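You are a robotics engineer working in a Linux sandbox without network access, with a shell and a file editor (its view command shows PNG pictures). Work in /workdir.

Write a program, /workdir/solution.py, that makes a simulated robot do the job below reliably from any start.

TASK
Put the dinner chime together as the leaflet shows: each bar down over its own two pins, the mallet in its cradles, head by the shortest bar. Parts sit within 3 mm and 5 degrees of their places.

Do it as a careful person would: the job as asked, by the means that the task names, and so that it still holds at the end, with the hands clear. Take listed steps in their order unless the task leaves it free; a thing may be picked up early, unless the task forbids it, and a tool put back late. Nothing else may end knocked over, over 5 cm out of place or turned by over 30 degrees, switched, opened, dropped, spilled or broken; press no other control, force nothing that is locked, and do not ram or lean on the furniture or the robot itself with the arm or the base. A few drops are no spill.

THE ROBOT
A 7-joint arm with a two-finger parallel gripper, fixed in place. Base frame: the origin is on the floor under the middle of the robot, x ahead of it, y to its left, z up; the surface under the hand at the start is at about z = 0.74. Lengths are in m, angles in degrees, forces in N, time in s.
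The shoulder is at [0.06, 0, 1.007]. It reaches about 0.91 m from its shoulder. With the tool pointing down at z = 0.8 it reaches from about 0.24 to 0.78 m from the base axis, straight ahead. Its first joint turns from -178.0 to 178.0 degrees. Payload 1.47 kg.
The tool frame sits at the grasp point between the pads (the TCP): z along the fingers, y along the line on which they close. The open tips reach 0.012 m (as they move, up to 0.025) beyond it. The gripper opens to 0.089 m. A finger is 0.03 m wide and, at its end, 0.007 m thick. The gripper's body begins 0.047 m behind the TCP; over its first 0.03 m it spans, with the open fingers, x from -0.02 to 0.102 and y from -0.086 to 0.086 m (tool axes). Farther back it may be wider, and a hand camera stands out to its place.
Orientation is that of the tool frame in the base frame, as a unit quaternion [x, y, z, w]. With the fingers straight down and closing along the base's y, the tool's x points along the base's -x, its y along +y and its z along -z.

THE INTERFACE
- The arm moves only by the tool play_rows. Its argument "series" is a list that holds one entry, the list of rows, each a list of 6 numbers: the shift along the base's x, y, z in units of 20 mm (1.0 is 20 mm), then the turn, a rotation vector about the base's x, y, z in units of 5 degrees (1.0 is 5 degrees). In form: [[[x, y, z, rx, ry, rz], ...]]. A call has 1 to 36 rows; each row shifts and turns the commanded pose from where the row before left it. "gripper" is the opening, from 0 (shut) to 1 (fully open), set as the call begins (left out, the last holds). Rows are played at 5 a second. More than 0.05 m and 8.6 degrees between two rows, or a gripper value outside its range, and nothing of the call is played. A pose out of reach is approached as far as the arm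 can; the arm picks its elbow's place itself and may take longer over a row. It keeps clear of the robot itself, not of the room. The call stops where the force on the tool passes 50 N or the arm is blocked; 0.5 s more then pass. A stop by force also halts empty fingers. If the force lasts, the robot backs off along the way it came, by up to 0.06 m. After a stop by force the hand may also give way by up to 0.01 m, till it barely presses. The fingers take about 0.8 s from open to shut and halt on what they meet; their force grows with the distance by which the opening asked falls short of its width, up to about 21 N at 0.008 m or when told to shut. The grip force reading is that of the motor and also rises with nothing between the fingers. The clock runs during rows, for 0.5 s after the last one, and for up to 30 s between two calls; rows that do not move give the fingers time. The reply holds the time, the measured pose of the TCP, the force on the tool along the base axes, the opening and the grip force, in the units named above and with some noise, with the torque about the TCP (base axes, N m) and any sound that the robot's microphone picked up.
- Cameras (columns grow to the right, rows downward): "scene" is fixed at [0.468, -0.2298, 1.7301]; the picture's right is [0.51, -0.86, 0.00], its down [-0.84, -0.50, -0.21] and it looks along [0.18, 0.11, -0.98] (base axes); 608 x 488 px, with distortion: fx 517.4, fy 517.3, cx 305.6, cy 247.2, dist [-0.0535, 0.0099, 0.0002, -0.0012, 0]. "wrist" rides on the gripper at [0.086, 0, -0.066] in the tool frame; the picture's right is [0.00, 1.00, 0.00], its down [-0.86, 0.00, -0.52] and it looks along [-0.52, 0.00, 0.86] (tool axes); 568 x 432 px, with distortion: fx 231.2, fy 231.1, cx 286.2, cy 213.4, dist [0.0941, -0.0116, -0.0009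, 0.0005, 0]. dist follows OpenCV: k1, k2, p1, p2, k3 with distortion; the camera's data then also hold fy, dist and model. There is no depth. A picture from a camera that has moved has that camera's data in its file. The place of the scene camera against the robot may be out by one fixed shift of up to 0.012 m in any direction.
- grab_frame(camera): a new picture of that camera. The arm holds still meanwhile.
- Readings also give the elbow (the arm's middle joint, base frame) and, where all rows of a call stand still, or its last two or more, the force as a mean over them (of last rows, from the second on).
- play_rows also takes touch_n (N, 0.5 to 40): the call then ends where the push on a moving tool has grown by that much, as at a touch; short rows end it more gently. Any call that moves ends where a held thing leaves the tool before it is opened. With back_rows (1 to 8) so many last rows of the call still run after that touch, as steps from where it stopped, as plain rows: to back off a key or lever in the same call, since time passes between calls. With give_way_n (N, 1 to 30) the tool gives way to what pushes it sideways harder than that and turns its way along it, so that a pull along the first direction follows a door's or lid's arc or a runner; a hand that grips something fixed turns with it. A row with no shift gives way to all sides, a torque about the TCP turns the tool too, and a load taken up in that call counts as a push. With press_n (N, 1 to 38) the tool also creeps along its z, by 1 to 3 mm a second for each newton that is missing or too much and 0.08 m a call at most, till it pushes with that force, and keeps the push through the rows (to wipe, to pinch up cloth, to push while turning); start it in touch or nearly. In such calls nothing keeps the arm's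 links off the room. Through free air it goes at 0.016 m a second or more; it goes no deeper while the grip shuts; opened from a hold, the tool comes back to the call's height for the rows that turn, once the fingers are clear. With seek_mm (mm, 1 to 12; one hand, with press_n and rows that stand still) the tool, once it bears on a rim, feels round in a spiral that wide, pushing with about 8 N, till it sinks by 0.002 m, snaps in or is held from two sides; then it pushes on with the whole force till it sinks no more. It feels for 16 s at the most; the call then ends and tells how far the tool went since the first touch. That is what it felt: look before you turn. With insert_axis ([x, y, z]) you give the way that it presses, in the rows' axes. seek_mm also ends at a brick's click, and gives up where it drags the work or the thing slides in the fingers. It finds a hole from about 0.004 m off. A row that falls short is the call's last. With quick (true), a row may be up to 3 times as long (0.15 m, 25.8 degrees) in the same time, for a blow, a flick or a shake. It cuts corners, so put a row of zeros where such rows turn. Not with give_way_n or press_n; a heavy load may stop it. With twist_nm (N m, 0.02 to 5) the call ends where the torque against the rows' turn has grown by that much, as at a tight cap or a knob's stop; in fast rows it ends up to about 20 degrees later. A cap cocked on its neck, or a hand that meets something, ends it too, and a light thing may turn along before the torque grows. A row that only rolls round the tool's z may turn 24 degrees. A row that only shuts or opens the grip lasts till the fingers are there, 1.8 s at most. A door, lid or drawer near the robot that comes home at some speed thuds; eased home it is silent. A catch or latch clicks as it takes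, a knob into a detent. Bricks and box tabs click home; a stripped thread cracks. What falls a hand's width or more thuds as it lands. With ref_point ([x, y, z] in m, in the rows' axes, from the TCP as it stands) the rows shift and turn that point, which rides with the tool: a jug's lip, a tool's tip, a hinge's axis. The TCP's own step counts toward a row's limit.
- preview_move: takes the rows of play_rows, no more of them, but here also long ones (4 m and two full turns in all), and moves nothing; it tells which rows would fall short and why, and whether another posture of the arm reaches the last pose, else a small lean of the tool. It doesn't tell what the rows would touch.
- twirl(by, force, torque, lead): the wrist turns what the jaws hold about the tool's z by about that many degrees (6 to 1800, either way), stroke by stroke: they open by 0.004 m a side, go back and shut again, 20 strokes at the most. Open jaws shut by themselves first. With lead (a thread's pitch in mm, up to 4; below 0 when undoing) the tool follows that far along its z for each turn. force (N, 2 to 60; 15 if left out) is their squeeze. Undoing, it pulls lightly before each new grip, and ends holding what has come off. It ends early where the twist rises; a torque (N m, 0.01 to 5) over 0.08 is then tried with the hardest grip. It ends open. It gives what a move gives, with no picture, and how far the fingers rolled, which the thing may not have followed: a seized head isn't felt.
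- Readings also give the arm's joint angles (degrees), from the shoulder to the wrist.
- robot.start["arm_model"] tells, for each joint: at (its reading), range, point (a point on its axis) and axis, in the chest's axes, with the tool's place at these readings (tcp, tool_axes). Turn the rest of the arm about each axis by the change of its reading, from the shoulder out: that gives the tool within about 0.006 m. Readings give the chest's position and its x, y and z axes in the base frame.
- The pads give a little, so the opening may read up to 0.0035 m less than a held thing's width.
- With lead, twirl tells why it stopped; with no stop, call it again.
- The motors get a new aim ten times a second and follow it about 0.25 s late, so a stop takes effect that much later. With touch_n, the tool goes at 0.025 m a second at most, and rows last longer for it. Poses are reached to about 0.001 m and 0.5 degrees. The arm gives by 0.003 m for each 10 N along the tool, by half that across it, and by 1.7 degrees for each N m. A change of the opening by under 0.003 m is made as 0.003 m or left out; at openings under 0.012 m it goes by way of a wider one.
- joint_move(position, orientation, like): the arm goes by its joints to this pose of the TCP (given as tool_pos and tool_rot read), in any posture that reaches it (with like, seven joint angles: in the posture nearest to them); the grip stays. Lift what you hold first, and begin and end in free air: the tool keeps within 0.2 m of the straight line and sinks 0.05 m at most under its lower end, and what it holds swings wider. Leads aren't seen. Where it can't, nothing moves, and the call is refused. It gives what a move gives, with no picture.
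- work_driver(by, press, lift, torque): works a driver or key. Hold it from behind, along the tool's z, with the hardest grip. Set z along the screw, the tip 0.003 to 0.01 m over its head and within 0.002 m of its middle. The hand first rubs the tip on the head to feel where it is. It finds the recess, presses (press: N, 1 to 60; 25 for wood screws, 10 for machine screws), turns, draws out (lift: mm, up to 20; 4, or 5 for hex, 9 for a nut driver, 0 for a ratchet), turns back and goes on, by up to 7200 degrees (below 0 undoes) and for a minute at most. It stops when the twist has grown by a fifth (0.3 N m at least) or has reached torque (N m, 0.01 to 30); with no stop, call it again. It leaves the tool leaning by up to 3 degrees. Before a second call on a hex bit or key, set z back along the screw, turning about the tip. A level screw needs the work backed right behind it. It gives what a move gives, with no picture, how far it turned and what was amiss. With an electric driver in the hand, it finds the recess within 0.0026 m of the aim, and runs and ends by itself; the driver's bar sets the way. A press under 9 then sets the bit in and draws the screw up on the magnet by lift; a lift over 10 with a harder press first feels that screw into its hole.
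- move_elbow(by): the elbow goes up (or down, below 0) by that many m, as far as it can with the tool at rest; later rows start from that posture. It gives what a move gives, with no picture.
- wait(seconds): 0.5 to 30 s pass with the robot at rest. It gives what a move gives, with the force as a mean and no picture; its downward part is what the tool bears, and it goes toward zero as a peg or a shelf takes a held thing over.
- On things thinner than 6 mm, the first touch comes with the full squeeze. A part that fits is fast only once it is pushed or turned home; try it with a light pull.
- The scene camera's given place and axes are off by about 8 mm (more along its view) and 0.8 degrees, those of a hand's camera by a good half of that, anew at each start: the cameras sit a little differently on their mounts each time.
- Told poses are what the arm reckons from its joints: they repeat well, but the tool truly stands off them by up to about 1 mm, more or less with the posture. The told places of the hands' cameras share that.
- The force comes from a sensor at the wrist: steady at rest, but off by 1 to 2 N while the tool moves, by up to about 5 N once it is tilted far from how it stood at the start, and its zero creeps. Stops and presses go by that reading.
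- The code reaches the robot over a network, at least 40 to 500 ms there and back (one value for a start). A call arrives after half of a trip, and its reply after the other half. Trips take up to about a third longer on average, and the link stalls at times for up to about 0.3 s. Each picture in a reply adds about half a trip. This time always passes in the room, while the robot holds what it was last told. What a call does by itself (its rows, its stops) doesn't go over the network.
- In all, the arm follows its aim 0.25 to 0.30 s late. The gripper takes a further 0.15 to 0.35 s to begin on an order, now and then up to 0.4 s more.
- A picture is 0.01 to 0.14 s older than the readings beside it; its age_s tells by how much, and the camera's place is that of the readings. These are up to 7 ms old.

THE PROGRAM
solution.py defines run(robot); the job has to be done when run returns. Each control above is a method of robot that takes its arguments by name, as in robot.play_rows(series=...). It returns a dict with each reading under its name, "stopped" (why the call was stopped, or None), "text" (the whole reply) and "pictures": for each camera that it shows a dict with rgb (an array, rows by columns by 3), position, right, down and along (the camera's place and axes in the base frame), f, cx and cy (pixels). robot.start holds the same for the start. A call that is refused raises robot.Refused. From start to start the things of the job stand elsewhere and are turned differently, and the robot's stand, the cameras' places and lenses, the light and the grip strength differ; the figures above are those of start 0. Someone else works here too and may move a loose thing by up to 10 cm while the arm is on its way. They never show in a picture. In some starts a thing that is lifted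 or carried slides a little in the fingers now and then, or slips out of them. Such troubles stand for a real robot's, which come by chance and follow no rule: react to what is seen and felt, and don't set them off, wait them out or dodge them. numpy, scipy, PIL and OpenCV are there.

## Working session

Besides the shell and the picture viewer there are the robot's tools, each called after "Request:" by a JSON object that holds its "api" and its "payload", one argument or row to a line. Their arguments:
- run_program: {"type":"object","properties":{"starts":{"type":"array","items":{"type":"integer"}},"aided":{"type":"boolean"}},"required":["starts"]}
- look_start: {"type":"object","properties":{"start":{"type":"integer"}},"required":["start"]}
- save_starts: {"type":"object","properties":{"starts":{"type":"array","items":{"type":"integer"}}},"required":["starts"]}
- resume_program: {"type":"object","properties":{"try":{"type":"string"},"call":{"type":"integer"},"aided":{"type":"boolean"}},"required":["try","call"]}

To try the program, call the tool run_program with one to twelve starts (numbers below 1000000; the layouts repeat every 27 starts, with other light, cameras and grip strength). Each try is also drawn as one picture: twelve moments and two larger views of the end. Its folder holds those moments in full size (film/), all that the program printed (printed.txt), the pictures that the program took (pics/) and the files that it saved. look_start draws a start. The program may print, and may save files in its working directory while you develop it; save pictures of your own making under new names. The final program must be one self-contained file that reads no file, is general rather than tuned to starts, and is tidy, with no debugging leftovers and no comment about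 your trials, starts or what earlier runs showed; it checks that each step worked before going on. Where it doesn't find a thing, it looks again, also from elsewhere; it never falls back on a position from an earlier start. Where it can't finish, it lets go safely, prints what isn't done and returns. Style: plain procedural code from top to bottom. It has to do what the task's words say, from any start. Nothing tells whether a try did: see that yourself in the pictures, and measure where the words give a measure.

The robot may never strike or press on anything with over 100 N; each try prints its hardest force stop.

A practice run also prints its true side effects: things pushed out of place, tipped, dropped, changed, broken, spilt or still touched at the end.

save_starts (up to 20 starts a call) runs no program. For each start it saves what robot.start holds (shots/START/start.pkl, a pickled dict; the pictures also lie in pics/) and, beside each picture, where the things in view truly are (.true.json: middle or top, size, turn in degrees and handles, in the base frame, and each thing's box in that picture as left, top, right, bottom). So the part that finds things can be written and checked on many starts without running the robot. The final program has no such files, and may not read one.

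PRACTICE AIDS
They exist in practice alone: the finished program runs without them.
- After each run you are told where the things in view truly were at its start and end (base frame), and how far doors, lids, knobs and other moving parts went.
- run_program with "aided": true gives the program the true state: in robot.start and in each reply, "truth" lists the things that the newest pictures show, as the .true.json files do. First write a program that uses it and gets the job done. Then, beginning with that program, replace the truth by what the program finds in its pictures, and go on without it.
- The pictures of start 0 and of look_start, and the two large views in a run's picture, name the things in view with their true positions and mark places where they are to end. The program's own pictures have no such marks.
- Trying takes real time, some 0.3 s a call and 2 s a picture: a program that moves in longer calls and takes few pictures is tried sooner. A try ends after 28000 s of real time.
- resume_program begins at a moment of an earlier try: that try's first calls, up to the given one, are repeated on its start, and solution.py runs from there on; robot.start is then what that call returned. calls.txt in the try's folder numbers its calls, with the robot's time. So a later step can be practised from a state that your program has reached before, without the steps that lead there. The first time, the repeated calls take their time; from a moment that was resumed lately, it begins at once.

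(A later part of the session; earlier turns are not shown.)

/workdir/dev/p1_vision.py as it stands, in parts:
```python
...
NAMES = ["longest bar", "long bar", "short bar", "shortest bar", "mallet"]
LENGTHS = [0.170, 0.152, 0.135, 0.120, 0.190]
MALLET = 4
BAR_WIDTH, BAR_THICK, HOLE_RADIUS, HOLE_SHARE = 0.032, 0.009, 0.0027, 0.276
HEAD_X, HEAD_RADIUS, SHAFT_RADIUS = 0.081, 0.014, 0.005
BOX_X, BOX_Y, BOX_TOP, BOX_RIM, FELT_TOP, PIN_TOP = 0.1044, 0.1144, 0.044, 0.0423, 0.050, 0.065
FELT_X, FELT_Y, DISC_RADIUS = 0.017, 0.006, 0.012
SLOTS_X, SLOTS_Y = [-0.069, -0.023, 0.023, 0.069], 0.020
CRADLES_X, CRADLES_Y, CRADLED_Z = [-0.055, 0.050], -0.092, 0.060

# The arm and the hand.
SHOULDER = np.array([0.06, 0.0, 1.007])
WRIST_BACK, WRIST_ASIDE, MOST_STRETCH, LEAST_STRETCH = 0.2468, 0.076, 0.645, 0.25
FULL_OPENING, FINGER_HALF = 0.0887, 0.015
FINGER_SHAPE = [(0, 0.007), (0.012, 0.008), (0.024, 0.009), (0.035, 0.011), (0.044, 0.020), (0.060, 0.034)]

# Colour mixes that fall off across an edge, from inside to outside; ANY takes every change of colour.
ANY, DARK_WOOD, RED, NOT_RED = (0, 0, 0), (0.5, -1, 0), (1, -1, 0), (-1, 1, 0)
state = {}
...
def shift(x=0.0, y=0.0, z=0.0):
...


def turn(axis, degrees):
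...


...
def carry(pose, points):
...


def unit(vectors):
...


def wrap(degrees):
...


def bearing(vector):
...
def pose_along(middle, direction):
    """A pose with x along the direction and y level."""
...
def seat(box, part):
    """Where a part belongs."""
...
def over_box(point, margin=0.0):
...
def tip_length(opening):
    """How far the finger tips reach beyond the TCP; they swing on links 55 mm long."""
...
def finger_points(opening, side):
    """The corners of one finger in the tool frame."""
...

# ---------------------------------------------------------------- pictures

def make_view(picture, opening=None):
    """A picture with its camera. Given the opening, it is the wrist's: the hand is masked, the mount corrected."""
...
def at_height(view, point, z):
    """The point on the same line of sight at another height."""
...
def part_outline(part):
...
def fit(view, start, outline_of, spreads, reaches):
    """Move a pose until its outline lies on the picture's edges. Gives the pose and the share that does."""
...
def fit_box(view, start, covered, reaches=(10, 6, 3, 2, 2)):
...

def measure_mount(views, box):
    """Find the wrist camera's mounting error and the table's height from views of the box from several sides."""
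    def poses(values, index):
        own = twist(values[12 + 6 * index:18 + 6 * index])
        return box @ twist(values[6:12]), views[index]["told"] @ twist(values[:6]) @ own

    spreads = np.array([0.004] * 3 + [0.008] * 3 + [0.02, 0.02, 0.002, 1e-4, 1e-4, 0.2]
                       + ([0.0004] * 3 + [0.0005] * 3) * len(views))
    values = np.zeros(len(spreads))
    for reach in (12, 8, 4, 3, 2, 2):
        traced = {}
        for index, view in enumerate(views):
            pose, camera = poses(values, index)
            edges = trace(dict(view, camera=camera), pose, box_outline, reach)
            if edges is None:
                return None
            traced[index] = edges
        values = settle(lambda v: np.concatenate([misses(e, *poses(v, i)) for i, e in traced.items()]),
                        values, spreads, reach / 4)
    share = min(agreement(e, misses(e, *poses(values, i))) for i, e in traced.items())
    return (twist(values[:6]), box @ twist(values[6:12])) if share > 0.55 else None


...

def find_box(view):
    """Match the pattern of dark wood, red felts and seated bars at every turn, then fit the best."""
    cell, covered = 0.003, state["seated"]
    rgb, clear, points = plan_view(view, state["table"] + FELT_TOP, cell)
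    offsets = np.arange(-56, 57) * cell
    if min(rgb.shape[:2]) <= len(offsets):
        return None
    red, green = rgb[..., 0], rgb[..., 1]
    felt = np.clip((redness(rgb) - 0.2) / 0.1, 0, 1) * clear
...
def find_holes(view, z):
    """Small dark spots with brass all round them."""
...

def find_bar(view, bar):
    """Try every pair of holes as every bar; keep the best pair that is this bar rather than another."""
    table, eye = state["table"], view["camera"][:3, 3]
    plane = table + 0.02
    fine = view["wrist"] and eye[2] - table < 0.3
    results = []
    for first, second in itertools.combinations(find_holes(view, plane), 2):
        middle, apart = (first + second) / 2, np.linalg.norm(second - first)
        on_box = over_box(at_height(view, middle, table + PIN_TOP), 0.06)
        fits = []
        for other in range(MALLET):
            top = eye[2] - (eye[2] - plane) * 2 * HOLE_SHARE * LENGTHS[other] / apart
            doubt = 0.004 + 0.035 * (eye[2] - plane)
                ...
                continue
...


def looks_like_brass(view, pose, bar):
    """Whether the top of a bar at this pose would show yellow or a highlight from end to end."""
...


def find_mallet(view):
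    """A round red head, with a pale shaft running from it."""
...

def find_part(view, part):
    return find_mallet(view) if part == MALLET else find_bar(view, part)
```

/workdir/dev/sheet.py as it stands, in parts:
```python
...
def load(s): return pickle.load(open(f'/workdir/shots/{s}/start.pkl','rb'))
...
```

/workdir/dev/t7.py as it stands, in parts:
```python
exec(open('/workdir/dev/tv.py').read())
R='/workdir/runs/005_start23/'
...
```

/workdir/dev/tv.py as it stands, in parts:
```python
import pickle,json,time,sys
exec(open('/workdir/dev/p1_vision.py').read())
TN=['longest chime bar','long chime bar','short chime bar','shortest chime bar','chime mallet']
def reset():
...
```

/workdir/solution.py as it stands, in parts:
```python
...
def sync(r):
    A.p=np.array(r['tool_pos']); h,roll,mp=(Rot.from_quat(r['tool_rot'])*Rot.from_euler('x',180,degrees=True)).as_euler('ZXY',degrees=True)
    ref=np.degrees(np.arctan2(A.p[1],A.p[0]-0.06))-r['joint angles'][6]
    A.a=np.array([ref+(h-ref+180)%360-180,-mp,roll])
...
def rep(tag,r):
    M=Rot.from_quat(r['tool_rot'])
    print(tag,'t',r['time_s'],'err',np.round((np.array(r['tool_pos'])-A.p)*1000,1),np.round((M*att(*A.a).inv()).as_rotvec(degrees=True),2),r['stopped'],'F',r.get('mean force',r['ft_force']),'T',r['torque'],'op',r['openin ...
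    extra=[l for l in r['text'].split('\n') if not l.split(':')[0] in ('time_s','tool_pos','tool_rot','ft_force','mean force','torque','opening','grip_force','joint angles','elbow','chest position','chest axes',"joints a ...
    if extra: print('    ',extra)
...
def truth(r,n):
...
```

View /workdir/dev/a.png

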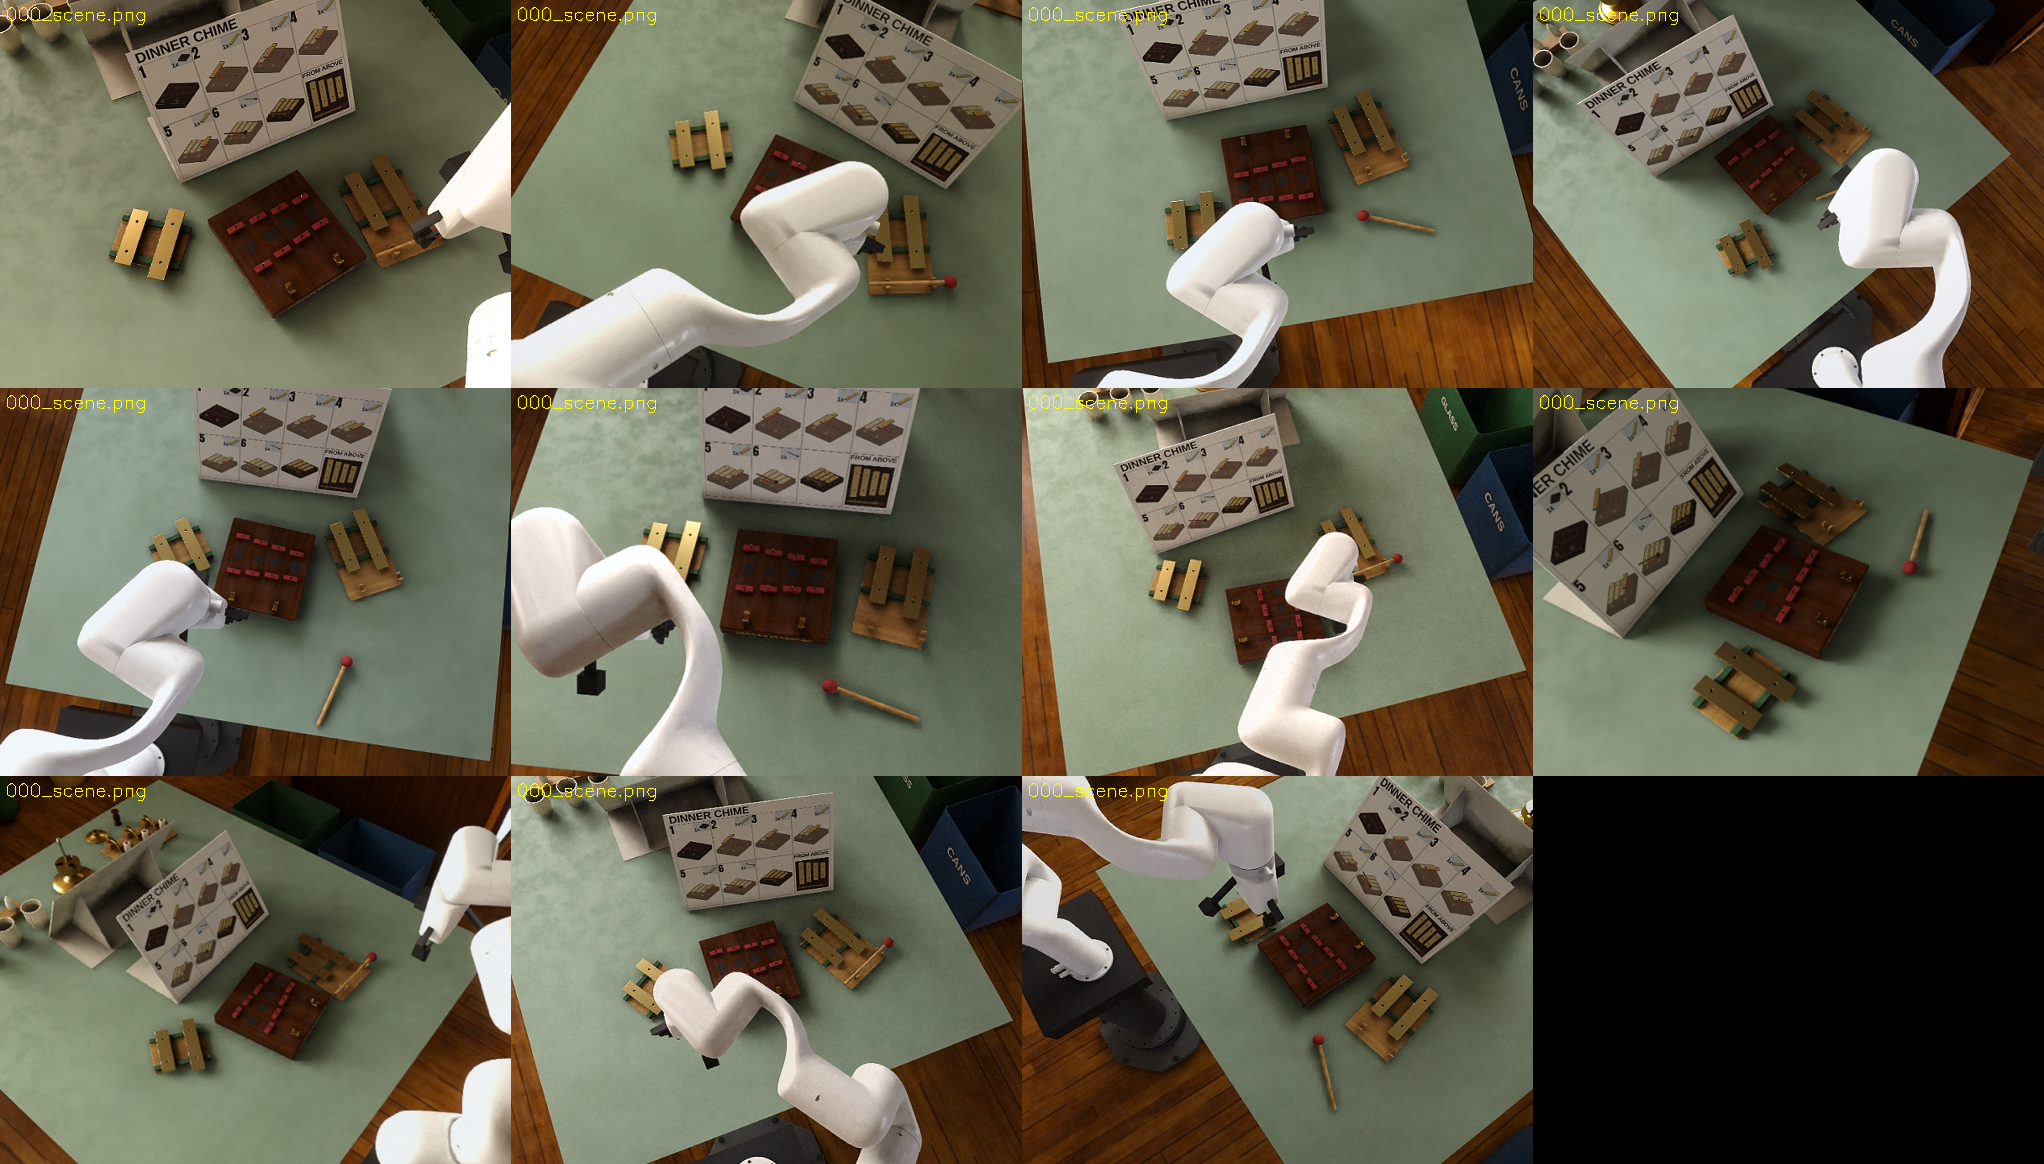

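```bash
cd /workdir; python3 - <<'E'
s=open('dev/p1_vision.py').read()
a=s.index('def find_bar(view, bar):'); b=s.index('def looks_like_brass')
s=s[:a]+'''def find_bars(view):
    """Try every pair of holes as every bar. Gives the pose of each bar that is found."""
    table, eye = state["table"], view["camera"][:3, 3]
    plane = table + 0.02
    tilt = 0.15 if view["wrist"] and eye[2] - table < 0.3 else 0.01
    results = []
    for first, second in itertools.combinations(find_holes(view, plane), 2):
        middle, apart = (first + second) / 2, np.linalg.norm(second - first)
        on_box = over_box(at_height(view, middle, table + PIN_TOP), 0.06)
        fits = []
        for bar in range(MALLET):
            top = eye[2] - (eye[2] - plane) * 2 * HOLE_SHARE * LENGTHS[bar] / apart
            doubt = 0.004 + 0.035 * (eye[2] - plane)
            if not table + BAR_THICK - doubt < top < table + (0.085 if on_box else 0.035) + doubt:
                continue
            start = pose_along(at_height(view, middle, top), second - first) @ shift(z=-BAR_THICK / 2)
            if looks_like_brass(view, start, bar):
                spreads = [0.01, 0.01, 0.02, tilt / 3, tilt, 0.05]
                fits.append(fit(view, start, part_outline(bar), spreads, (4, 3, 2, 2)) + (bar,))
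        if fits:
            results.append(max(fits, key=lambda result: result[1]))
    return {bar: pose for pose, share, bar in sorted(results, key=lambda result: result[1]) if share > 0.6}


'''+s[b:]
a=s.index('def find_part(view, part):')
s=s[:a]+'''def find_parts(view):
    found, mallet = find_bars(view), find_mallet(view)
    if mallet is not None:
        found[MALLET] = mallet
    return found


'''
s=s.replace('''CRADLES_X, CRADLES_Y, CRADLED_Z = [-0.055, 0.050], -0.092, 0.060
''','''CRADLES_X, CRADLES_Y, CRADLED_Z, CRADLE_TOP = [-0.055, 0.050], -0.092, 0.060, 0.067
STRIPS_X = 0.040
''')
s=s.replace('''WRIST_BACK, WRIST_ASIDE, MOST_STRETCH, LEAST_STRETCH = 0.2468, 0.076, 0.645, 0.25''','''WRIST_BACK, WRIST_ASIDE, MOST_STRETCH, LEAST_STRETCH, MOST_TWIST = 0.2468, 0.076, 0.646, 0.25, 160''')
s=s.replace('''# Colour mixes''','''HAND_BODY = [[x, y, z] for x, z in ((-0.02, -0.047), (0.04, -0.047), (0.102, -0.047), (-0.045, -0.08))
             for y in np.linspace(-0.086, 0.086, 9)]
USUAL_PITCH, CLEAR_HEIGHT = 25, 0.085

# Colour mixes''').replace("(0.060, 0.034)]\n\nHAND","(0.060, 0.034)]\nHAND")
open('dev/p1_vision.py','w').write(s)
s=open('dev/tv.py').read()
s+='''
def find_part(v,p): return find_mallet(v) if p==4 else find_bars(v).get(p)
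def find_bar(v,p): return find_bars(v).get(p)
'''
open('dev/tv.py','w').write(s)
E
cat > dev/p2_motion.py <<'E'
# ---------------------------------------------------------------- moving the arm

def attitude(heading, pitch, roll=0.0):
    """Fingers down with the camera toward heading; pitch swings the tips that way, roll swings them to its left."""
    return turn("ZXY", [heading, roll, -pitch]) @ np.diag([1.0, -1, -1, 1])


def angles_of(tool, near):
    """Heading, pitch and roll of the tool, with the heading within half a turn of near."""
    heading, roll, dip = Rotation.from_matrix(tool[:3, :3] * [1, -1, -1]).as_euler("ZXY", degrees=True)
    return np.array([near + wrap(heading - near), -dip, roll])


def azimuth(pose):
    return bearing(pose[:3, 3] - SHOULDER)


def stretch(tool):
    """How far the wrist is from the shoulder."""
    to_shoulder = SHOULDER - tool[:3, 3] + WRIST_BACK * tool[:3, 2]
    along = to_shoulder @ tool[:3, 2]
    return np.hypot(np.linalg.norm(to_shoulder - along * tool[:3, 2]) - WRIST_ASIDE, along)


def within_reach(tool):
    """The pose drawn toward the robot until the arm reaches it."""
    inward = shift(*0.001 * unit((SHOULDER - tool[:3, 3]) * [1, 1, 0]))
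    for _ in range(400):
        if stretch(tool) > MOST_STRETCH:
            tool = inward @ tool
    return tool


def strain(tool):
    """How awkward a pose is for the arm, with room to rise from it; infinite where it is out of reach."""
    spare = MOST_STRETCH - max(stretch(tool), stretch(shift(z=0.025) @ tool))
    wrist_turn = abs(wrap(bearing(tool[:3, 0]) - azimuth(tool)))
    if spare < 0.002 or stretch(tool) < LEAST_STRETCH or wrist_turn > MOST_TWIST:
        return np.inf
    return max(0.012 - spare, 0) / 0.005 + (wrist_turn / 90) ** 3


def note_readings(reply):
    tool = shift(*reply["tool_pos"])
    tool[:3, :3] = Rotation.from_quat(reply["tool_rot"]).as_matrix()
    state.update(tool=tool, opening=reply["opening"], heading=angles_of(tool, state["heading"])[0])


def play(rows, **options):
    """Play rows, and tell whether they ran without a stop."""
    for first in range(0, len(rows), 36):
        reply = state["robot"].play_rows(series=[rows[first:first + 36]], **options)
        note_readings(reply)
        if reply["stopped"]:
            print("stopped:", reply["stopped"])
            return False
    return True


def move(goal, step=0.03, unwind=False, **options):
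    """Go straight to a pose of the tool, or as near as the arm reaches, and tell whether it got there."""
    start = state["aim"]
    first = angles_of(start, state["heading"])
    last = angles_of(goal, azimuth(goal) if unwind else first[0])
    way = goal[:3, 3] - start[:3, 3]
    count = int(np.ceil(max(np.linalg.norm(way) / step, np.linalg.norm(last - first) / 6, 1)))
    poses = [start] + [within_reach(shift(*start[:3, 3] + share * way) @ attitude(*first + share * (last - first)))
                       for share in np.linspace(0, 1, count + 1)[1:]]
    rows = [[*(after[:3, 3] - before[:3, 3]) / 0.02,
             *Rotation.from_matrix(after[:3, :3] @ before[:3, :3].T).as_rotvec(degrees=True) / 5]
            for before, after in zip(poses, poses[1:])]
    state["heading"] = (first[0] + last[0]) / 2 if abs(last[0] - first[0]) > 150 else first[0]
    arrived = play(np.array(rows + [[0] * 6] * 2).tolist(), **options)
    arrived = arrived and np.linalg.norm(state["tool"][:3, 3] - poses[-1][:3, 3]) < 0.005
    state["aim"] = poses[-1] if arrived else state["tool"]
    return arrived


def feel_toward(goal, touch=4):
    """Go gently until the readings show this pose, or until something is touched."""
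    return move(goal @ np.linalg.inv(state["tool"]) @ state["aim"], 0.005, touch_n=touch)


def rise(by):
    return move(shift(z=by) @ state["aim"], 0.012)


def set_opening(opening):
    play([[0.0] * 6] * 3, gripper=min(opening / FULL_OPENING, 1.0))


def at_clear_height(tool):
    """The pose, raised if need be so that the fingers and what they hold pass over everything."""
    points = np.vstack([finger_points(width, side) for width in (0.0, FULL_OPENING) for side in (-1, 1)])
    if state["in_hand"] is not None:
        part, pose = state["in_hand"]
        radius = HEAD_RADIUS if part == MALLET else BAR_THICK / 2
        points = np.vstack([points, carry(pose, [[end * LENGTHS[part] / 2, 0, -radius] for end in (-1, 1)])])
    return shift(z=max(state["table"] + CLEAR_HEIGHT - carry(tool, points)[:, 2].min(), 0)) @ tool


def travel(goal, **options):
    """Go up to a clear height, then over to above the goal. Tells whether it got there."""
    raised = at_clear_height(state["aim"])
    if raised[2, 3] > state["aim"][2, 3] + 0.003 and not move(raised, 0.015):
        return False
    return move(at_clear_height(goal), unwind=True, **options)


def view_from_above(point, heading, height=0.12):
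    """A wrist picture of a place, taken with the hand open and a little short of it."""
    place = shift(point[0], point[1], state["table"] + height) @ turn("z", heading)
    for _ in range(2):
        if travel(place @ shift(x=-0.03) @ attitude(0, USUAL_PITCH), gripper=1.0):
            break
    return look()


def look(camera="wrist"):
    picture = state["robot"].grab_frame(camera=camera)["pictures"][camera]
    return make_view(picture, state["opening"] if camera == "wrist" else None)


def stand_back():
    """Take the hand away from the work, out of the scene camera's way."""
    place = shift(0.26, 0.30, state["table"] + 0.25)
    return travel(place @ attitude(azimuth(place), 0), gripper=1.0)


# ---------------------------------------------------------------- looking for things

def search_views(around):
    """Pictures from one place after another, for as long as the caller wants more."""
    if around is not None:
        yield view_from_above(around[:3, 3], azimuth(around), 0.19)
    yield look("scene")
    for x, y in ((0.62, -0.40), (0.62, -0.15), (0.62, 0.10), (0.42, 0.05), (0.42, -0.20), (0.40, -0.45)):
        yield view_from_above((x, y), azimuth(shift(x, y)), 0.17)
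    stand_back()
    yield look("scene")


def calibrate():
    """Find the box, and from three views of it the error of the wrist camera's mount. Tells whether that worked."""
    for view in itertools.chain([state["first_view"]], search_views(None), search_views(None)):
        box, views = find_box(view), []
        for aside, height in ((-50, 0.12), (0, 0.15), (50, 0.12)):
            if box is not None:
                views.append(view_from_above(box[:3, 3], azimuth(box) + aside, height))
                box = find_box(views[-1])
        measured = None if box is None else measure_mount(views, shift(z=state["table"] - box[2, 3]) @ box)
        if measured is not None:
            state.update(mount_error=measured[0], box=measured[1], table=measured[1][2, 3])
            for earlier in views:
                state["last_seen"].update(find_parts(dict(earlier, camera=earlier["told"] @ measured[0])))
            return True
    return False


def update_box(view, hidden=()):
    """Measure the box anew in a wrist picture, and tell whether it was seen."""
    box, share = fit_box(view, state["box"], state["seated"] | set(hidden))
    if share < 0.7:
        box = find_box(view)
        if box is None:
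            return False
        box, share = fit_box(view, box, state["seated"] | set(hidden))
    if share > 0.6:
        state["box"] = box
    return share > 0.6


def locate_box():
    """A wrist picture from above the box, wherever it now is."""
    guesses = itertools.chain([state["box"]], map(find_box, search_views(state["box"])))
    for guess in (guess for guess in guesses if guess is not None):
        view = view_from_above(guess[:3, 3], azimuth(guess), 0.14)
        if update_box(view):
            return view
    return None


def guesses_at(part):
    """Places where a part may be, the likeliest first."""
    last_seen = state["last_seen"].get(part)
    yield last_seen if last_seen is not None else find_parts(state["first_view"]).get(part)
    for view in search_views(last_seen):
        yield find_parts(view).get(part)


def locate(part):
    """Bring the camera above a part and measure it and its neighbours from there."""
    for guess in (guess for guess in guesses_at(part) if guess is not None):
        heading = azimuth(guess) + wrap(2 * (bearing(guess[:3, 0]) - azimuth(guess))) / 2
        view = view_from_above(guess[:3, 3], heading)
        if over_box(guess[:3, 3], 0.05):
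            update_box(view)
        state["nearby"] = find_parts(view)
        state["last_seen"].update(state["nearby"])
        if part in state["nearby"]:
            return state["nearby"][part]
    return None


def refit(view, part, pose):
    """The pose of a part that is expected within a few millimetres, or None if it is not there."""
    spreads = [0.005, 0.005, 0.004, 1e-4 if part == MALLET else 0.01, 0.05, 0.05]
    pose, share = fit(view, pose, part_outline(part), spreads, (7, 4, 3, 2, 2))
    return pose if share > 0.62 else None


def measure_in_hand(view):
    """Measure how the part lies between the fingers; it may have slid or tipped. Tells whether it was seen."""
    part, expected = state["in_hand"]
    spreads, fits = [0.008, 0.002, 0.003, 1e-4, 0.1, 0.02], []
    for tip, slide in itertools.product((0, 10, -10, 22, -22, 35, -35), (0, 0.009, -0.009, 0.02, -0.02)):
        pivot = shift(z=0.018)
        start = state["tool"] @ pivot @ turn("y", tip) @ np.linalg.inv(pivot) @ expected @ shift(x=slide)
        fits.append(fit(view, start, part_outline(part), spreads, (8, 5, 3, 2, 2)))
        if fits[-1][1] > 0.82:
            break
    pose, share = max(fits, key=lambda result: result[1])
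    if share > 0.6:
        state["in_hand"] = part, np.linalg.inv(state["tool"]) @ pose
        state["last_seen"][part] = pose
    return share > 0.6


def off_seat(part, pose):
    """How far a part is from its place: the worse of its two supported points, sideways and in height."""
    place = np.linalg.inv(seat(state["box"], part)) @ pose
    if part != MALLET and place[0, 0] < 0:
        place = place @ turn("z", 180)
    points = np.array([[side * HOLE_SHARE * LENGTHS[part], 0, 0] for side in (-1, 1)])
    errors = carry(place, points) - points
    return np.linalg.norm(errors[:, :2], axis=1).max(), np.abs(errors[:, 2]).max()


def is_seated(view, part):
    pose = refit(view, part, seat(state["box"], part))
    if pose is None:
        return False
    sideways, height = off_seat(part, pose)
    print(f"the {NAMES[part]} is {sideways * 1000:.1f} mm beside and {height * 1000:.1f} mm over its place")
    return sideways < 0.0022 and height < 0.005


# ---------------------------------------------------------------- planning grips

def width_of(part):
    return 2 * SHAFT_RADIUS if part == MALLET else BAR_WIDTH


def obstacles(part, others):
    """What the hand has to stay above, as the middle of a top face with half its length and width."""
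    box = state["box"]
    blocks = [(shift(z=state["table"]), 9, 9), (box @ shift(z=BOX_TOP), BOX_X, BOX_Y)]
    blocks += [(box @ shift(x, CRADLES_Y, CRADLE_TOP), 0.006, 0.013) for x in CRADLES_X]
    for bar, side in itertools.product(range(MALLET), (-1, 1)):
        pin = box @ shift(SLOTS_X[bar], SLOTS_Y + side * HOLE_SHARE * LENGTHS[bar])
        blocks += [(pin @ shift(z=FELT_TOP), FELT_X, FELT_Y), (pin @ shift(z=PIN_TOP), 0.003, 0.003)]
    others = {**others, **{other: seat(box, other) for other in state["seated"]}}
    for other, pose in others.items():
        if other == MALLET != part:
            blocks += [(pose @ shift(z=SHAFT_RADIUS), LENGTHS[MALLET] / 2, SHAFT_RADIUS),
                       (pose @ shift(HEAD_X, 0, HEAD_RADIUS), HEAD_RADIUS, HEAD_RADIUS)]
        elif other != part:
            blocks.append((pose @ shift(z=BAR_THICK / 2), LENGTHS[other] / 2, BAR_WIDTH / 2))
    return [(np.linalg.inv(pose), half_x, half_y) for pose, half_x, half_y in blocks]


def lift_needed(tool, openings, blocks):
    """How much higher the hand would have to be to stay a millimetre above all the blocks."""
    points = [[x, side * (opening / 2 + out), tip_length(opening) - back]
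              for opening in openings for back, thick in [(0.006, 0.0075), (0.018, 0.0085)] + FINGER_SHAPE
              for x in np.linspace(-FINGER_HALF, FINGER_HALF, 7) for out in (0, thick / 2, thick) for side in (-1, 1)]
    points, lift = carry(tool, points + HAND_BODY), 0.0
    for inverse, half_x, half_y in blocks:
        x, y, z = carry(inverse, points).T
        lift = np.max(0.001 - z[(np.abs(x) < half_x + 0.001) & (np.abs(y) < half_y + 0.001)], initial=lift)
    return lift


def grip_on(part, offset, pitch, depth):
    """The tool in the frame of a part that points the hand's way, with the pads' lower corner depth below it."""
    corner = -np.copysign(FINGER_HALF, pitch)
    return (shift(offset + corner * (1 - abs(pitch) / 45), 0, -depth) @ attitude(0, pitch)
            @ shift(-corner, 0, -tip_length(width_of(part))))


def plan_placing(part, in_hand, target):
    """The best way to lay the held part on a target pose: its cost, and the part's spin that leaves it the same."""
    if part == MALLET:
        spins = [(abs(roll) / 8, turn("x", roll)) for roll in range(-35, 36, 5)]
    else:
        spins = [(0, np.eye(4)), (0, turn("z", 180))]
    tools = [target @ spin @ np.linalg.inv(in_hand) for _, spin in spins]
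    blocks = obstacles(part, {})
    for cost, index in sorted((cost + strain(tools[index]), index) for index, (cost, _) in enumerate(spins)):
        if cost < np.inf:
            lift = lift_needed(tools[index], (width_of(part), width_of(part) + 0.008), blocks)
            if lift < (0.002 if part == MALLET else 0.005):
                return cost + lift / 0.002, spins[index][1]
    return np.inf, None


def plan_grip(part, pose, variant):
    """The best grip that takes a part from this pose and also sets it in its place.

    Gives the tool's pose, the opening to come down with, and the part's pose in the hand.
    """
    blocks = obstacles(part, state["nearby"])
    if part != MALLET and pose[2, 3] > state["table"] + 0.011 and not over_box(pose[:3, 3], 0.05):
        blocks += [(np.linalg.inv(pose @ shift(x, 0, -BAR_THICK / 2)), 0.008, 0.06) for x in (-STRIPS_X, STRIPS_X)]
    if part == MALLET:
        depth, slack, gap, usual, offsets = 0.009, 0.005, 0.010, -0.012, np.arange(-0.062, 0.04, 0.01)
        skews = [(abs(roll) / 5, turn("x", roll)) for roll in range(-30, 31, 10)]
    else:
        depth, slack, gap, usual = 0.008, 0.006, 0.0045 if over_box(pose[:3, 3]) else 0.007, 0.0
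        offsets = np.linspace(-1, 1, 17) * (LENGTHS[part] / 2 - 0.017)
        skews = [(abs(yaw) / 1.5, turn("z", yaw)) for yaw in range(-32, 33, 4)]
    usual += (0, 0.012, -0.012)[variant % 3]
    choices = sorted((abs(pitch - USUAL_PITCH) / 10 + abs(offset - usual) / 0.012 + skews[skew][0], pitch, offset, skew)
                     for pitch in range(-10, 46, 5) for offset in offsets for skew in range(len(skews)))
    best = np.inf, None
    for (cost, pitch, offset, skew), way in itertools.product(choices, (1, -1)):
        if cost >= best[0]:
            break
        along, grip = shift(x=offset) @ turn("z", 90 - 90 * way), grip_on(part, 0, pitch, depth)
        tool = pose @ along @ skews[skew][1] @ grip
        cost += strain(tool)
        if cost >= best[0]:
            continue
        askew = abs(skews[skew][1][1, 0])
        opening = width_of(part) + 2 * gap + 0.04 * askew
        lift = lift_needed(tool, (width_of(part), opening), blocks)
        if lift > slack:
            continue
        in_hand = np.linalg.inv(along @ shift(z=lift) @ grip)
        cost += lift / 0.002 + plan_placing(part, in_hand, seat(state["box"], part))[0]
        if cost < best[0]:
            best = cost, (shift(z=lift) @ tool, opening, in_hand)
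    return best[1]


# ---------------------------------------------------------------- picking and placing

def holding(part):
    return abs(state["opening"] - width_of(part)) < 0.004


def let_go(part):
    """Open just wide enough, and draw the fingers straight up."""
    set_opening(max(state["opening"], width_of(part)) + 0.008)
    state["in_hand"] = None
    rise(0.04)


def pick(part, pose, variant):
    """Come down on a part, looking again on the way, and lift it. Tells whether it is in the hand."""
    for height in (0.05, 0.0):
        plan = plan_grip(part, pose, variant)
        if plan is None:
            print(f"no grip reaches the {NAMES[part]}")
            return False
        tool, opening, in_hand = plan
        far = np.linalg.norm(tool[:2, 3] - state["tool"][:2, 3]) > 0.012 or tool[:3, 0] @ state["tool"][:3, 0] < 0.98
        if (height or far) and not travel(tool, gripper=opening / FULL_OPENING):
            return False
        if not feel_toward(shift(z=height or 0.03) @ tool):
            return False
        if not height:
            feel_toward(tool)
        seen = refit(look(), part, pose)
        if seen is None or not height and np.linalg.norm(seen[:2, 3] - pose[:2, 3]) > 0.004:
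            print(f"the {NAMES[part]} is not where it was")
            return False
        pose = state["last_seen"][part] = seen if height else pose
    if state["tool"][2, 3] - tool[2, 3] > 0.005:
        print(f"the fingers do not get down round the {NAMES[part]}")
        return False
    state["taken_from"] = tool @ in_hand
    set_opening(0.0)
    state["in_hand"] = part, np.linalg.inv(state["tool"]) @ tool @ in_hand
    return holding(part) and rise(0.025) and holding(part) and measure_in_hand(look())


def place(part):
    """Carry the held part to its place, line it up in the wrist picture and lower it. Tells whether it is down."""
    hover, touch = shift(z=0.02), 3
    for _ in range(14):
        _, spin = plan_placing(part, state["in_hand"][1], seat(state["box"], part))
        if spin is None:
            print(f"the {NAMES[part]} cannot be set in as it lies in the hand")
            return False
        tool = seat(state["box"], part) @ spin @ np.linalg.inv(state["in_hand"][1])
        sideways, height = off_seat(part, state["tool"] @ state["in_hand"][1])
        if sideways < 0.0015 and height < (0.003 if part == MALLET else 0.006):
            return True
        if sideways > 0.015:
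            travel(tool)
        elif height < 0.012:
            move(shift(z=0.02 - height) @ state["aim"], 0.005)
        elif sideways > 0.0006 + 0.0002 * state["corrections"] or height > 0.024:
            state["corrections"] += 1
            feel_toward(hover @ tool)
        else:
            feel_toward(shift(z=-0.001) @ tool, touch)
            state["corrections"], touch = 0, touch + 2
        if not holding(part):
            print(f"the {NAMES[part]} slipped out of the fingers")
            return False
        view = look()
        if not measure_in_hand(view) or not update_box(view, [part]):
            print(f"the {NAMES[part]} or the box is not to be seen")
            return False
    return False


def put_back(part):
    """Lay the held part down where it was taken from."""
    tool = within_reach(state["taken_from"] @ np.linalg.inv(state["in_hand"][1]))
    if np.linalg.norm(tool[:2, 3] - state["tool"][:2, 3]) > 0.01:
        travel(tool)
    if holding(part):
        feel_toward(shift(z=-0.004) @ tool, 3)
    state["last_seen"][part] = state["tool"] @ state["in_hand"][1]
    let_go(part)


def fit_part(part, variant):
    """One attempt at getting a part to its place. Tells whether it is seen to sit there."""
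    pose = locate(part)
    if pose is None:
        print(f"the {NAMES[part]} is not to be found")
        return False
    if off_seat(part, pose)[0] < 0.004 and is_seated(look(), part):
        return True
    state["corrections"] = 0
    if pick(part, pose, variant) and place(part):
        let_go(part)
        view = look()
        return update_box(view, [part]) and is_seated(view, part)
    if state["in_hand"] is not None and state["opening"] > 0.005:
        put_back(part)
    elif state["in_hand"] is not None:
        state["last_seen"][part], state["in_hand"] = state["tool"] @ state["in_hand"][1], None
    return False


def run(robot):
    start = robot.start
    state.update(robot=robot, table=0.74, box=None, seated=set(), last_seen={}, nearby={}, in_hand=None,
                 mount_error=np.eye(4), heading=azimuth(shift(*start["tool_pos"])) - start["joint angles"][6])
    note_readings(start)
    state.update(aim=state["tool"], first_view=make_view(start["pictures"]["scene"]))
    state["mount"] = np.linalg.inv(state["tool"]) @ make_view(start["pictures"]["wrist"])["told"]

    if calibrate():
        for _ in range(3):
            for part in range(len(NAMES)):
                if part not in state["seated"] and any(fit_part(part, variant) for variant in range(6)):
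                    state["seated"].add(part)
            view = locate_box()
            state["seated"] = {part for part in state["seated"] if view is not None and is_seated(view, part)}
            if len(state["seated"]) == len(NAMES):
                break
    else:
        print("the box is not to be found")

    stand_back()
    missing = [name for part, name in enumerate(NAMES) if part not in state["seated"]]
    print("not done: " + ", ".join(missing) if missing else "the dinner chime is together")
E
cat > dev/p3_log.py <<'E'


# ================================================================ DEV LOGGING
import pickle as _pk, time as _tm, functools as _ft
_run = run
def _fmt(v):
    if isinstance(v, np.ndarray) and v.shape == (4, 4):
        if v[2, 2] < 0: a = angles_of(v, 0)
        else: a = Rotation.from_matrix(v[:3, :3]).as_euler("ZYX", degrees=True)
        return "<%.4f %.4f %.4f | %.1f %.1f %.1f>" % (*v[:3, 3], *a)
    if isinstance(v, dict) and "rgb" in v: return "view"
    if isinstance(v, dict): return "{" + ", ".join("%s:%s" % (k, _fmt(x)) for k, x in v.items()) + "}"
    if isinstance(v, (tuple, list)): return "(" + ", ".join(map(_fmt, v)) + ")"
    if isinstance(v, float): return "%.4f" % v
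    return str(v)
class _R:
    def __init__(s, r): s.r = r; s.start = r.start; s.Refused = r.Refused; s.n = 0; s.truth = {}
    def tr(s, r):
        for t in r.get("truth", []):
            old = s.truth.get(t["name"]); new = (t["centre"], t["yaw"], t["tilt"])
            if old is None or np.abs(np.array(old[0]) - new[0]).max() > 0.0015 or abs(old[1] - new[1]) > 1.5 or abs(old[2]-new[2])>1.5:
                print("      TRUTH", t["name"], new); s.truth[t["name"]] = new
    def play_rows(s, **k):
        r = s.r.play_rows(**k); s.n += 1
        extra = [l for l in r['text'].split('\n') if not l.split(':')[0] in ('time_s','tool_pos','tool_rot','ft_force','mean force','torque','opening','grip_force','joint angles','elbow','chest position','chest axes',"joints allow a turn about the tool's z of",'taken')]
        t = shift(*r["tool_pos"]); t[:3, :3] = Rotation.from_quat(r["tool_rot"]).as_matrix()
        print("    #%d t%.0f rows%d" % (s.n, r["time_s"], len(k["series"][0])), {a: round(b, 2) for a, b in k.items() if a != "series"}, _fmt(t), "F", r.get("mean force", r["ft_force"]), "op", r["opening"], "J", np.round(r["joint angles"]).astype(int).tolist(), extra or "")
        return r
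    def grab_frame(s, **k):
        r = s.r.grab_frame(**k); s.n += 1
        st = {a: b for a, b in state.items() if a not in ("robot", "first_view")}
        pic = dict(r["pictures"][k["camera"]]); rgb = pic.pop("rgb")
        cv2.imwrite("v%03d.png" % s.n, np.asarray(rgb)[..., ::-1])
        _pk.dump(dict(pic=pic, state=st, truth=r.get("truth"), camera=k["camera"]), open("v%03d.pkl" % s.n, "wb"))
        print("    #%d picture" % s.n, k["camera"]); s.tr(r)
        return r
    def __getattr__(s, a):
        def f(**k):
            r = getattr(s.r, a)(**k); s.n += 1; print("    #%d" % s.n, a, r["text"].replace("\n", " | ")[:300]); return r
        return f
def _wrap(name, enter=False, post=None):
    f = globals()[name]
    def g(*a, **k):
        if enter: print(">>", name, _fmt(a))
        t = _tm.process_time(); r = f(*a, **k)
        print("  " + name, "=", _fmt(r), post() if post else "", "(%.1fs)" % (_tm.process_time() - t))
        return r
    globals()[name] = g
for _n in ("fit_part", "pick", "place", "put_back"): _wrap(_n, True)
for _n in ("find_box", "find_parts", "plan_grip", "refit", "measure_mount", "off_seat"): _wrap(_n)
_wrap("update_box", post=lambda: _fmt(state["box"]))
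_wrap("measure_in_hand", post=lambda: _fmt(state["in_hand"][1][:3, 3].tolist()) + " tip %.1f " % np.degrees(np.arcsin(state["in_hand"][1][2, 0])) + _fmt(state["tool"] @ state["in_hand"][1]))
def run(robot):
    r = _R(robot); r.tr(robot.start); _run(r)
E
cat > dev/build.sh <<'E'
#!/bin/bash
cd /workdir
if [ "$1" = final ]; then cat dev/p1_vision.py dev/p2_motion.py > solution.py; else cat dev/p1_vision.py dev/p2_motion.py dev/p3_log.py > solution.py; fi
python3 -m py_compile solution.py && wc -l solution.py; rm -rf __pycache__
E
chmod +x dev/build.sh; dev/build.sh
cat > dev/t8.py <<'E'
exec(open('/workdir/dev/tv.py').read())
exec(open('/workdir/dev/p2_motion.py').read())
def tpose(t,part):
    if part=='box': return shift(t['centre'][0],t['centre'][1],0.74)@turn('z',t['yaw'])
    if part==4: return shift(*t['centre'])@turn('z',t['yaw'])@turn('y',-3 if t['centre'][2]<0.756 else 5)
    return shift(t['centre'][0],t['centre'][1],0.7565)@turn('z',t['yaw']+90)
def truths(s):
    T={t['name']:t for t in json.load(open(f'/workdir/shots/{s}/pics/000_scene.true.json'))['things']}
    for t in json.load(open(f'/workdir/shots/{s}/pics/000_wrist.true.json'))['things']: T.setdefault(t['name'],t)
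    return T
if __name__=='__main__':
  for s in range(27):
    reset(); T=truths(s)
    if s+27<40: T={**truths(s+27),**T}
    state['box']=tpose(T['dinner chime box'],'box')
    P={p:tpose(T[TN[p]],p) for p in range(5) if TN[p] in T}
    out=[]
    for p in P:
        state['nearby']={q:P[q] for q in P if q>=p}; state['seated']=set(range(p))
        t0=time.time(); pl=plan_grip(p,P[p],0)
        if pl is None: out.append('%d:NONE'%p); continue
        tool,op,ih=pl; a=angles_of(tool,azimuth(tool))
        g=np.linalg.inv(P[p])@tool; c,spin=plan_placing(p,ih,seat(state['box'],p)); pt=seat(state['box'],p)@spin@np.linalg.inv(ih); b=angles_of(pt,azimuth(pt))
        out.append('%d:[h%4.0f p%2.0f r%2.0f x%3.0f mis%3.0f op%2.0f > h%4.0f r%2.0f %.1fs]'%(p,a[0]-azimuth(tool),a[1],a[2],carry(np.linalg.inv(ih),[0,0,.017])[0]*1000,wrap(2*bearing(g[:3,0]))/2,op*1000,b[0]-azimuth(pt),b[2],time.time()-t0))
    print(s,' '.join(out),flush=True)
E
python3 dev/t8.py
```

```text
1000 solution.py
0 0:[h  41 p30 r 0 x  4 mis  0 op46 > h   9 r 0 0.0s] 1:[h -22 p25 r 0 x  4 mis  0 op46 > h  14 r 0 0.0s] 2:[h  37 p25 r 0 x  4 mis  0 op46 > h  18 r 0 0.0s] 3:[h -28 p25 r 0 x  4 mis  0 op46 > h  22 r 0 0.0s] 4:[h -56 p22 r 0 x-16 mis  0 op30 > h 108 r 0 0.1s]
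1 0:[h  28 p25 r 0 x  4 mis  0 op46 > h  10 r-0 0.0s] 1:[h  -6 p25 r 0 x  4 mis  0 op46 > h  14 r-0 0.0s] 2:[h  23 p25 r 0 x  4 mis  0 op46 > h  18 r-0 0.0s] 3:[h -13 p25 r 0 x  4 mis  0 op46 > h  22 r-0 0.0s] 4:[h -56 p22 r 0 x-16 mis  0 op30 > h 109 r 0 0.1s]
2 0:[h  31 p25 r 0 x  4 mis  0 op46 > h  15 r 0 0.0s] 1:[h  -6 p25 r 0 x  4 mis  0 op46 > h  19 r 0 0.0s] 2:[h  26 p25 r 0 x  4 mis  0 op46 > h  22 r 0 0.0s] 3:[h -12 p25 r 0 x  4 mis  0 op46 > h  26 r 0 0.0s] 4:[h -57 p20 r 0 x -8 mis  0 op30 > h -67 r 0 0.0s]
3 0:[h  21 p25 r 0 x  4 mis  0 op46 > h  26 r 0 0.0s] 1:[h  14 p25 r 0 x  4 mis  0 op46 > h  30 r 0 0.0s] 2:[h  16 p25 r 0 x  4 mis  0 op46 > h  33 r 0 0.0s] 3:[h   7 p25 r 0 x  4 mis  0 op46 > h  36 r 0 0.0s] 4:[h -68 p20 r 0 x -8 mis  0 op30 > h -54 r 0 0.0s]
4 0:[h  39 p25 r 0 x  4 mis  0 op46 > h  17 r 0 0.0s] 1:[h -33 p25 r 0 x  4 mis  0 op46 > h  21 r 0 0.0s] 2:[h  35 p25 r 0 x  4 mis  0 op46 > h  25 r 0 0.0s] 3:[h -39 p25 r 0 x  4 mis  0 op46 > h  29 r 0 0.0s] 4:[h -47 p20 r 0 x -8 mis  0 op30 > h -63 r 0 0.0s]
5 0:[h  44 p30 r 0 x  4 mis  0 op46 > h -72 r 0 0.0s] 1:[h -28 p25 r 0 x  4 mis  0 op46 > h -70 r-0 0.0s] 2:[h  40 p25 r 0 x  4 mis  0 op46 > h -68 r-0 0.0s] 3:[h -33 p25 r 0 x  4 mis  0 op46 > h -66 r-0 0.0s] 4:[h 139 p 5 r 0 x-12 mis  0 op30 > h   7 r 0 1.0s]
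6 0:[h  30 p35 r 0 x  5 mis  0 op46 > h  27 r 0 0.0s] 1:[h   9 p25 r 0 x  4 mis  0 op46 > h  31 r 0 0.0s] 2:[h  25 p25 r 0 x  4 mis  0 op46 > h  35 r 0 0.0s] 3:[h   0 p25 r 0 x  4 mis  0 op46 > h  39 r 0 0.0s] 4:[h -21 p22 r 0 x-16 mis  0 op30 > h 130 r 0 0.3s]
7 0:[h  48 p40 r 0 x  5 mis  0 op46 > h  10 r 0 0.0s] 1:[h  13 p25 r 0 x  4 mis  0 op46 > h  14 r 0 0.0s] 2:[h  44 p25 r 0 x  4 mis  0 op46 > h  18 r 0 0.0s] 3:[h   7 p25 r 0 x  4 mis  0 op46 > h  22 r 0 0.0s] 4:[h -17 p22 r 0 x-16 mis  0 op30 > h 108 r 0 0.1s]
8 0:[h  38 p25 r 0 x  4 mis  0 op46 > h  20 r 0 0.0s] 1:[h -40 p25 r 0 x  4 mis  0 op46 > h  25 r 0 0.0s] 2:[h  33 p25 r 0 x  4 mis  0 op46 > h  29 r 0 0.0s] 3:[h -45 p25 r 0 x  4 mis  0 op46 > h  33 r 0 0.0s] 4:[h -48 p20 r-0 x -8 mis  0 op30 > h -59 r 0 0.0s]
9 0:[h  52 p25 r 0 x  4 mis  0 op46 > h  13 r 0 0.0s] 1:[h -10 p25 r 0 x  4 mis  0 op46 > h  17 r 0 0.0s] 2:[h  48 p25 r 0 x  4 mis  0 op46 > h  21 r 0 0.0s] 3:[h -17 p25 r 0 x  4 mis  0 op46 > h  25 r 0 0.0s] 4:[h -31 p20 r 0 x -8 mis  0 op30 > h -69 r 0 0.0s]
10 0:[h  64 p25 r-0 x  4 mis  0 op46 > h   8 r 0 0.0s] 1:[h  28 p25 r 0 x  4 mis  0 op46 > h  12 r 0 0.0s] 2:[h  60 p25 r 0 x  4 mis  0 op46 > h  17 r 0 0.0s] 3:[h  22 p25 r 0 x  4 mis  0 op46 > h  21 r 0 0.0s] 4:[h -19 p20 r 0 x -8 mis  0 op30 > h -74 r 0 0.0s]
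11 0:[h  45 p35 r 0 x  5 mis  0 op46 > h  14 r 0 0.0s] 1:[h -25 p25 r 0 x  4 mis  0 op46 > h  10 r 0 0.0s] 2:[h  42 p25 r 0 x  4 mis  0 op46 > h   6 r 0 0.0s] 3:[h -31 p25 r 0 x  4 mis  0 op46 > h   2 r 0 0.0s] 4:[h -54 p23 r 0 x -9 mis  0 op30 > h  98 r-15 0.6s]
12 0:[h  40 p45 r 0 x-63 mis-20 op60 > h  44 r 0 0.3s] 1:[h  18 p25 r 0 x  4 mis  0 op46 > h  36 r 0 0.0s] 2:[h  55 p45 r 0 x-14 mis  0 op46 > h  34 r 0 0.0s] 3:[h  10 p25 r 0 x  4 mis  0 op46 > h  29 r 0 0.0s] 4:[h -52 p22 r 0 x-16 mis  0 op30 > h -60 r 0 0.0s]
13 0:[h  36 p25 r 0 x  4 mis  0 op46 > h -69 r 0 0.0s] 1:[h  26 p25 r 0 x  4 mis  0 op46 > h -70 r 0 0.0s] 2:[h  32 p25 r 0 x  4 mis  0 op46 > h -72 r 0 0.0s] 3:[h  19 p25 r 0 x  4 mis  0 op46 > h -73 r 0 0.0s] 4:[h -50 p20 r-0 x -8 mis  0 op30 > h  29 r 0 0.0s]
14 0:[h  13 p25 r 0 x  4 mis  0 op46 > h  30 r 0 0.0s] 1:[h  17 p25 r 0 x  4 mis  0 op46 > h  25 r 0 0.0s] 2:[h   8 p25 r 0 x  4 mis  0 op46 > h  19 r 0 0.0s] 3:[h  11 p25 r 0 x  9 mis  0 op46 > h  13 r 0 0.0s] 4:[h -15 p28 r 0 x -8 mis  0 op30 > h 109 r 0 0.1s]
15 0:[h  43 p45 r 0 x -3 mis  0 op46 > h   5 r 0 0.0s] 1:[h  26 p25 r 0 x  4 mis  0 op46 > h  10 r 0 0.0s] 2:[h  39 p25 r 0 x  4 mis  0 op46 > h  14 r 0 0.0s] 3:[h  19 p25 r 0 x  4 mis  0 op46 > h  18 r 0 0.0s] 4:[h  16 p28 r 0 x -8 mis  0 op30 > h -77 r 0 0.0s]
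16 0:[h  26 p25 r 0 x  4 mis  0 op46 > h  25 r 0 0.0s] 1:[h -31 p25 r-0 x  4 mis  0 op46 > h  21 r 0 0.0s] 2:[h  21 p25 r 0 x  4 mis  0 op46 > h  16 r 0 0.0s] 3:[h -37 p25 r-0 x  4 mis  0 op46 > h  11 r 0 0.0s] 4:[h -62 p20 r 0 x -8 mis  0 op30 > h 106 r 0 0.1s]
17 0:[h  36 p45 r 0 x  5 mis  0 op46 > h  23 r 0 0.0s] 1:[h   9 p25 r 0 x  4 mis  0 op46 > h  27 r 0 0.0s] 2:[h  32 p25 r 0 x  4 mis  0 op46 > h  31 r 0 0.0s] 3:[h   2 p25 r 0 x  4 mis  0 op46 > h  34 r 0 0.0s] 4:[h  87 p28 r 0 x -8 mis  0 op30 > h -57 r 0 0.0s]
18 0:[h  47 p25 r 0 x  4 mis  0 op46 > h  17 r 0 0.0s] 1:[h  -5 p20 r 0 x  3 mis  0 op46 > h  21 r 0 0.0s] 2:[h  43 p25 r 0 x  4 mis  0 op46 > h  25 r 0 0.0s] 3:[h -15 p25 r 0 x  4 mis  0 op46 > h  29 r 0 0.0s] 4:[h -65 p28 r-0 x -8 mis  0 op30 > h -64 r-0 0.0s]
19 0:[h  58 p45 r 0 x-54 mis  0 op46 > h  30 r 0 0.1s] 1:[h  11 p25 r 0 x  4 mis  0 op46 > h  31 r 0 0.0s] 2:[h  51 p25 r 0 x  4 mis  0 op46 > h  35 r 0 0.0s] 3:[h   4 p25 r 0 x  4 mis  0 op46 > h  38 r 0 0.0s] 4:[h  17 p28 r 0 x -8 mis  0 op30 > h -52 r 0 0.0s]
20 0:[h  54 p25 r 0 x  4 mis  0 op46 > h  16 r 0 0.0s] 1:[h  22 p25 r 0 x  4 mis  0 op46 > h  11 r 0 0.0s] 2:[h  51 p25 r 0 x  4 mis  0 op46 > h   7 r 0 0.0s] 3:[h  16 p25 r 0 x  4 mis  0 op46 > h   2 r 0 0.0s] 4:[h -29 p20 r 0 x -8 mis  0 op30 > h  99 r 0 0.0s]
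21 0:[h  52 p45 r 0 x -3 mis-12 op54 > h  10 r 0 0.1s] 1:[h  38 p25 r 0 x  4 mis  0 op46 > h  14 r 0 0.0s] 2:[h  61 p25 r 0 x  4 mis  0 op46 > h  18 r 0 0.0s] 3:[h  32 p25 r 0 x  4 mis  0 op46 > h  22 r 0 0.0s] 4:[h  45 p28 r 0 x -8 mis  0 op30 > h -72 r 0 0.0s]
22 0:[h  32 p45 r 0 x-20 mis  0 op46 > h  22 r 0 0.0s] 1:[h -11 p25 r 0 x  4 mis  0 op46 > h  25 r 0 0.0s] 2:[h  27 p40 r 0 x  5 mis  0 op46 > h  29 r 0 0.0s] 3:[h -18 p25 r 0 x  4 mis  0 op46 > h  32 r 0 0.0s] 4:[h -14 p28 r 0 x -8 mis  0 op30 > h -60 r 0 0.0s]
23 0:[h  41 p45 r 0 x-12 mis-28 op65 > h  13 r 0 0.4s] 1:[h   2 p25 r 0 x  4 mis  0 op46 > h  16 r 0 0.0s] 2:[h  62 p45 r 0 x  5 mis -4 op49 > h  20 r 0 0.0s] 3:[h  -5 p25 r 0 x  4 mis  0 op46 > h  24 r 0 0.0s] 4:[h -65 p28 r 0 x -8 mis  0 op30 > h -70 r 0 0.0s]
24 0:[h  37 p25 r 0 x  4 mis  0 op46 > h -63 r 0 0.0s] 1:[h  12 p25 r 0 x  4 mis  0 op46 > h -65 r 0 0.0s] 2:[h  32 p25 r 0 x  4 mis  0 op46 > h -67 r 0 0.0s] 3:[h   3 p25 r 0 x  4 mis  0 op46 > h -69 r 0 0.0s] 4:[h -13 p27 r-0 x-16 mis  0 op30 > h-146 r 5 0.3s]
25 0:[h  30 p25 r 0 x  4 mis  0 op46 > h  19 r 0 0.0s] 1:[h  -4 p25 r 0 x  4 mis  0 op46 > h  23 r 0 0.0s] 2:[h  25 p25 r 0 x  4 mis  0 op46 > h  27 r 0 0.0s] 3:[h -11 p25 r 0 x  4 mis  0 op46 > h  31 r 0 0.0s] 4:[h   9 p22 r 0 x-16 mis  0 op30 > h 120 r 0 0.2s]
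26 0:[h  76 p25 r 0 x  4 mis -0 op46 > h  14 r 0 0.0s] 1:[h  22 p25 r 0 x  4 mis  0 op46 > h  18 r 0 0.0s] 2:[h  75 p25 r 0 x  4 mis -0 op46 > h  23 r 0 0.0s] 3:[h  16 p25 r 0 x  4 mis  0 op46 > h  27 r 0 0.0s] 4:[h  -5 p20 r 0 x -8 mis  0 op30 > h -67 r 0 0.0s]
```

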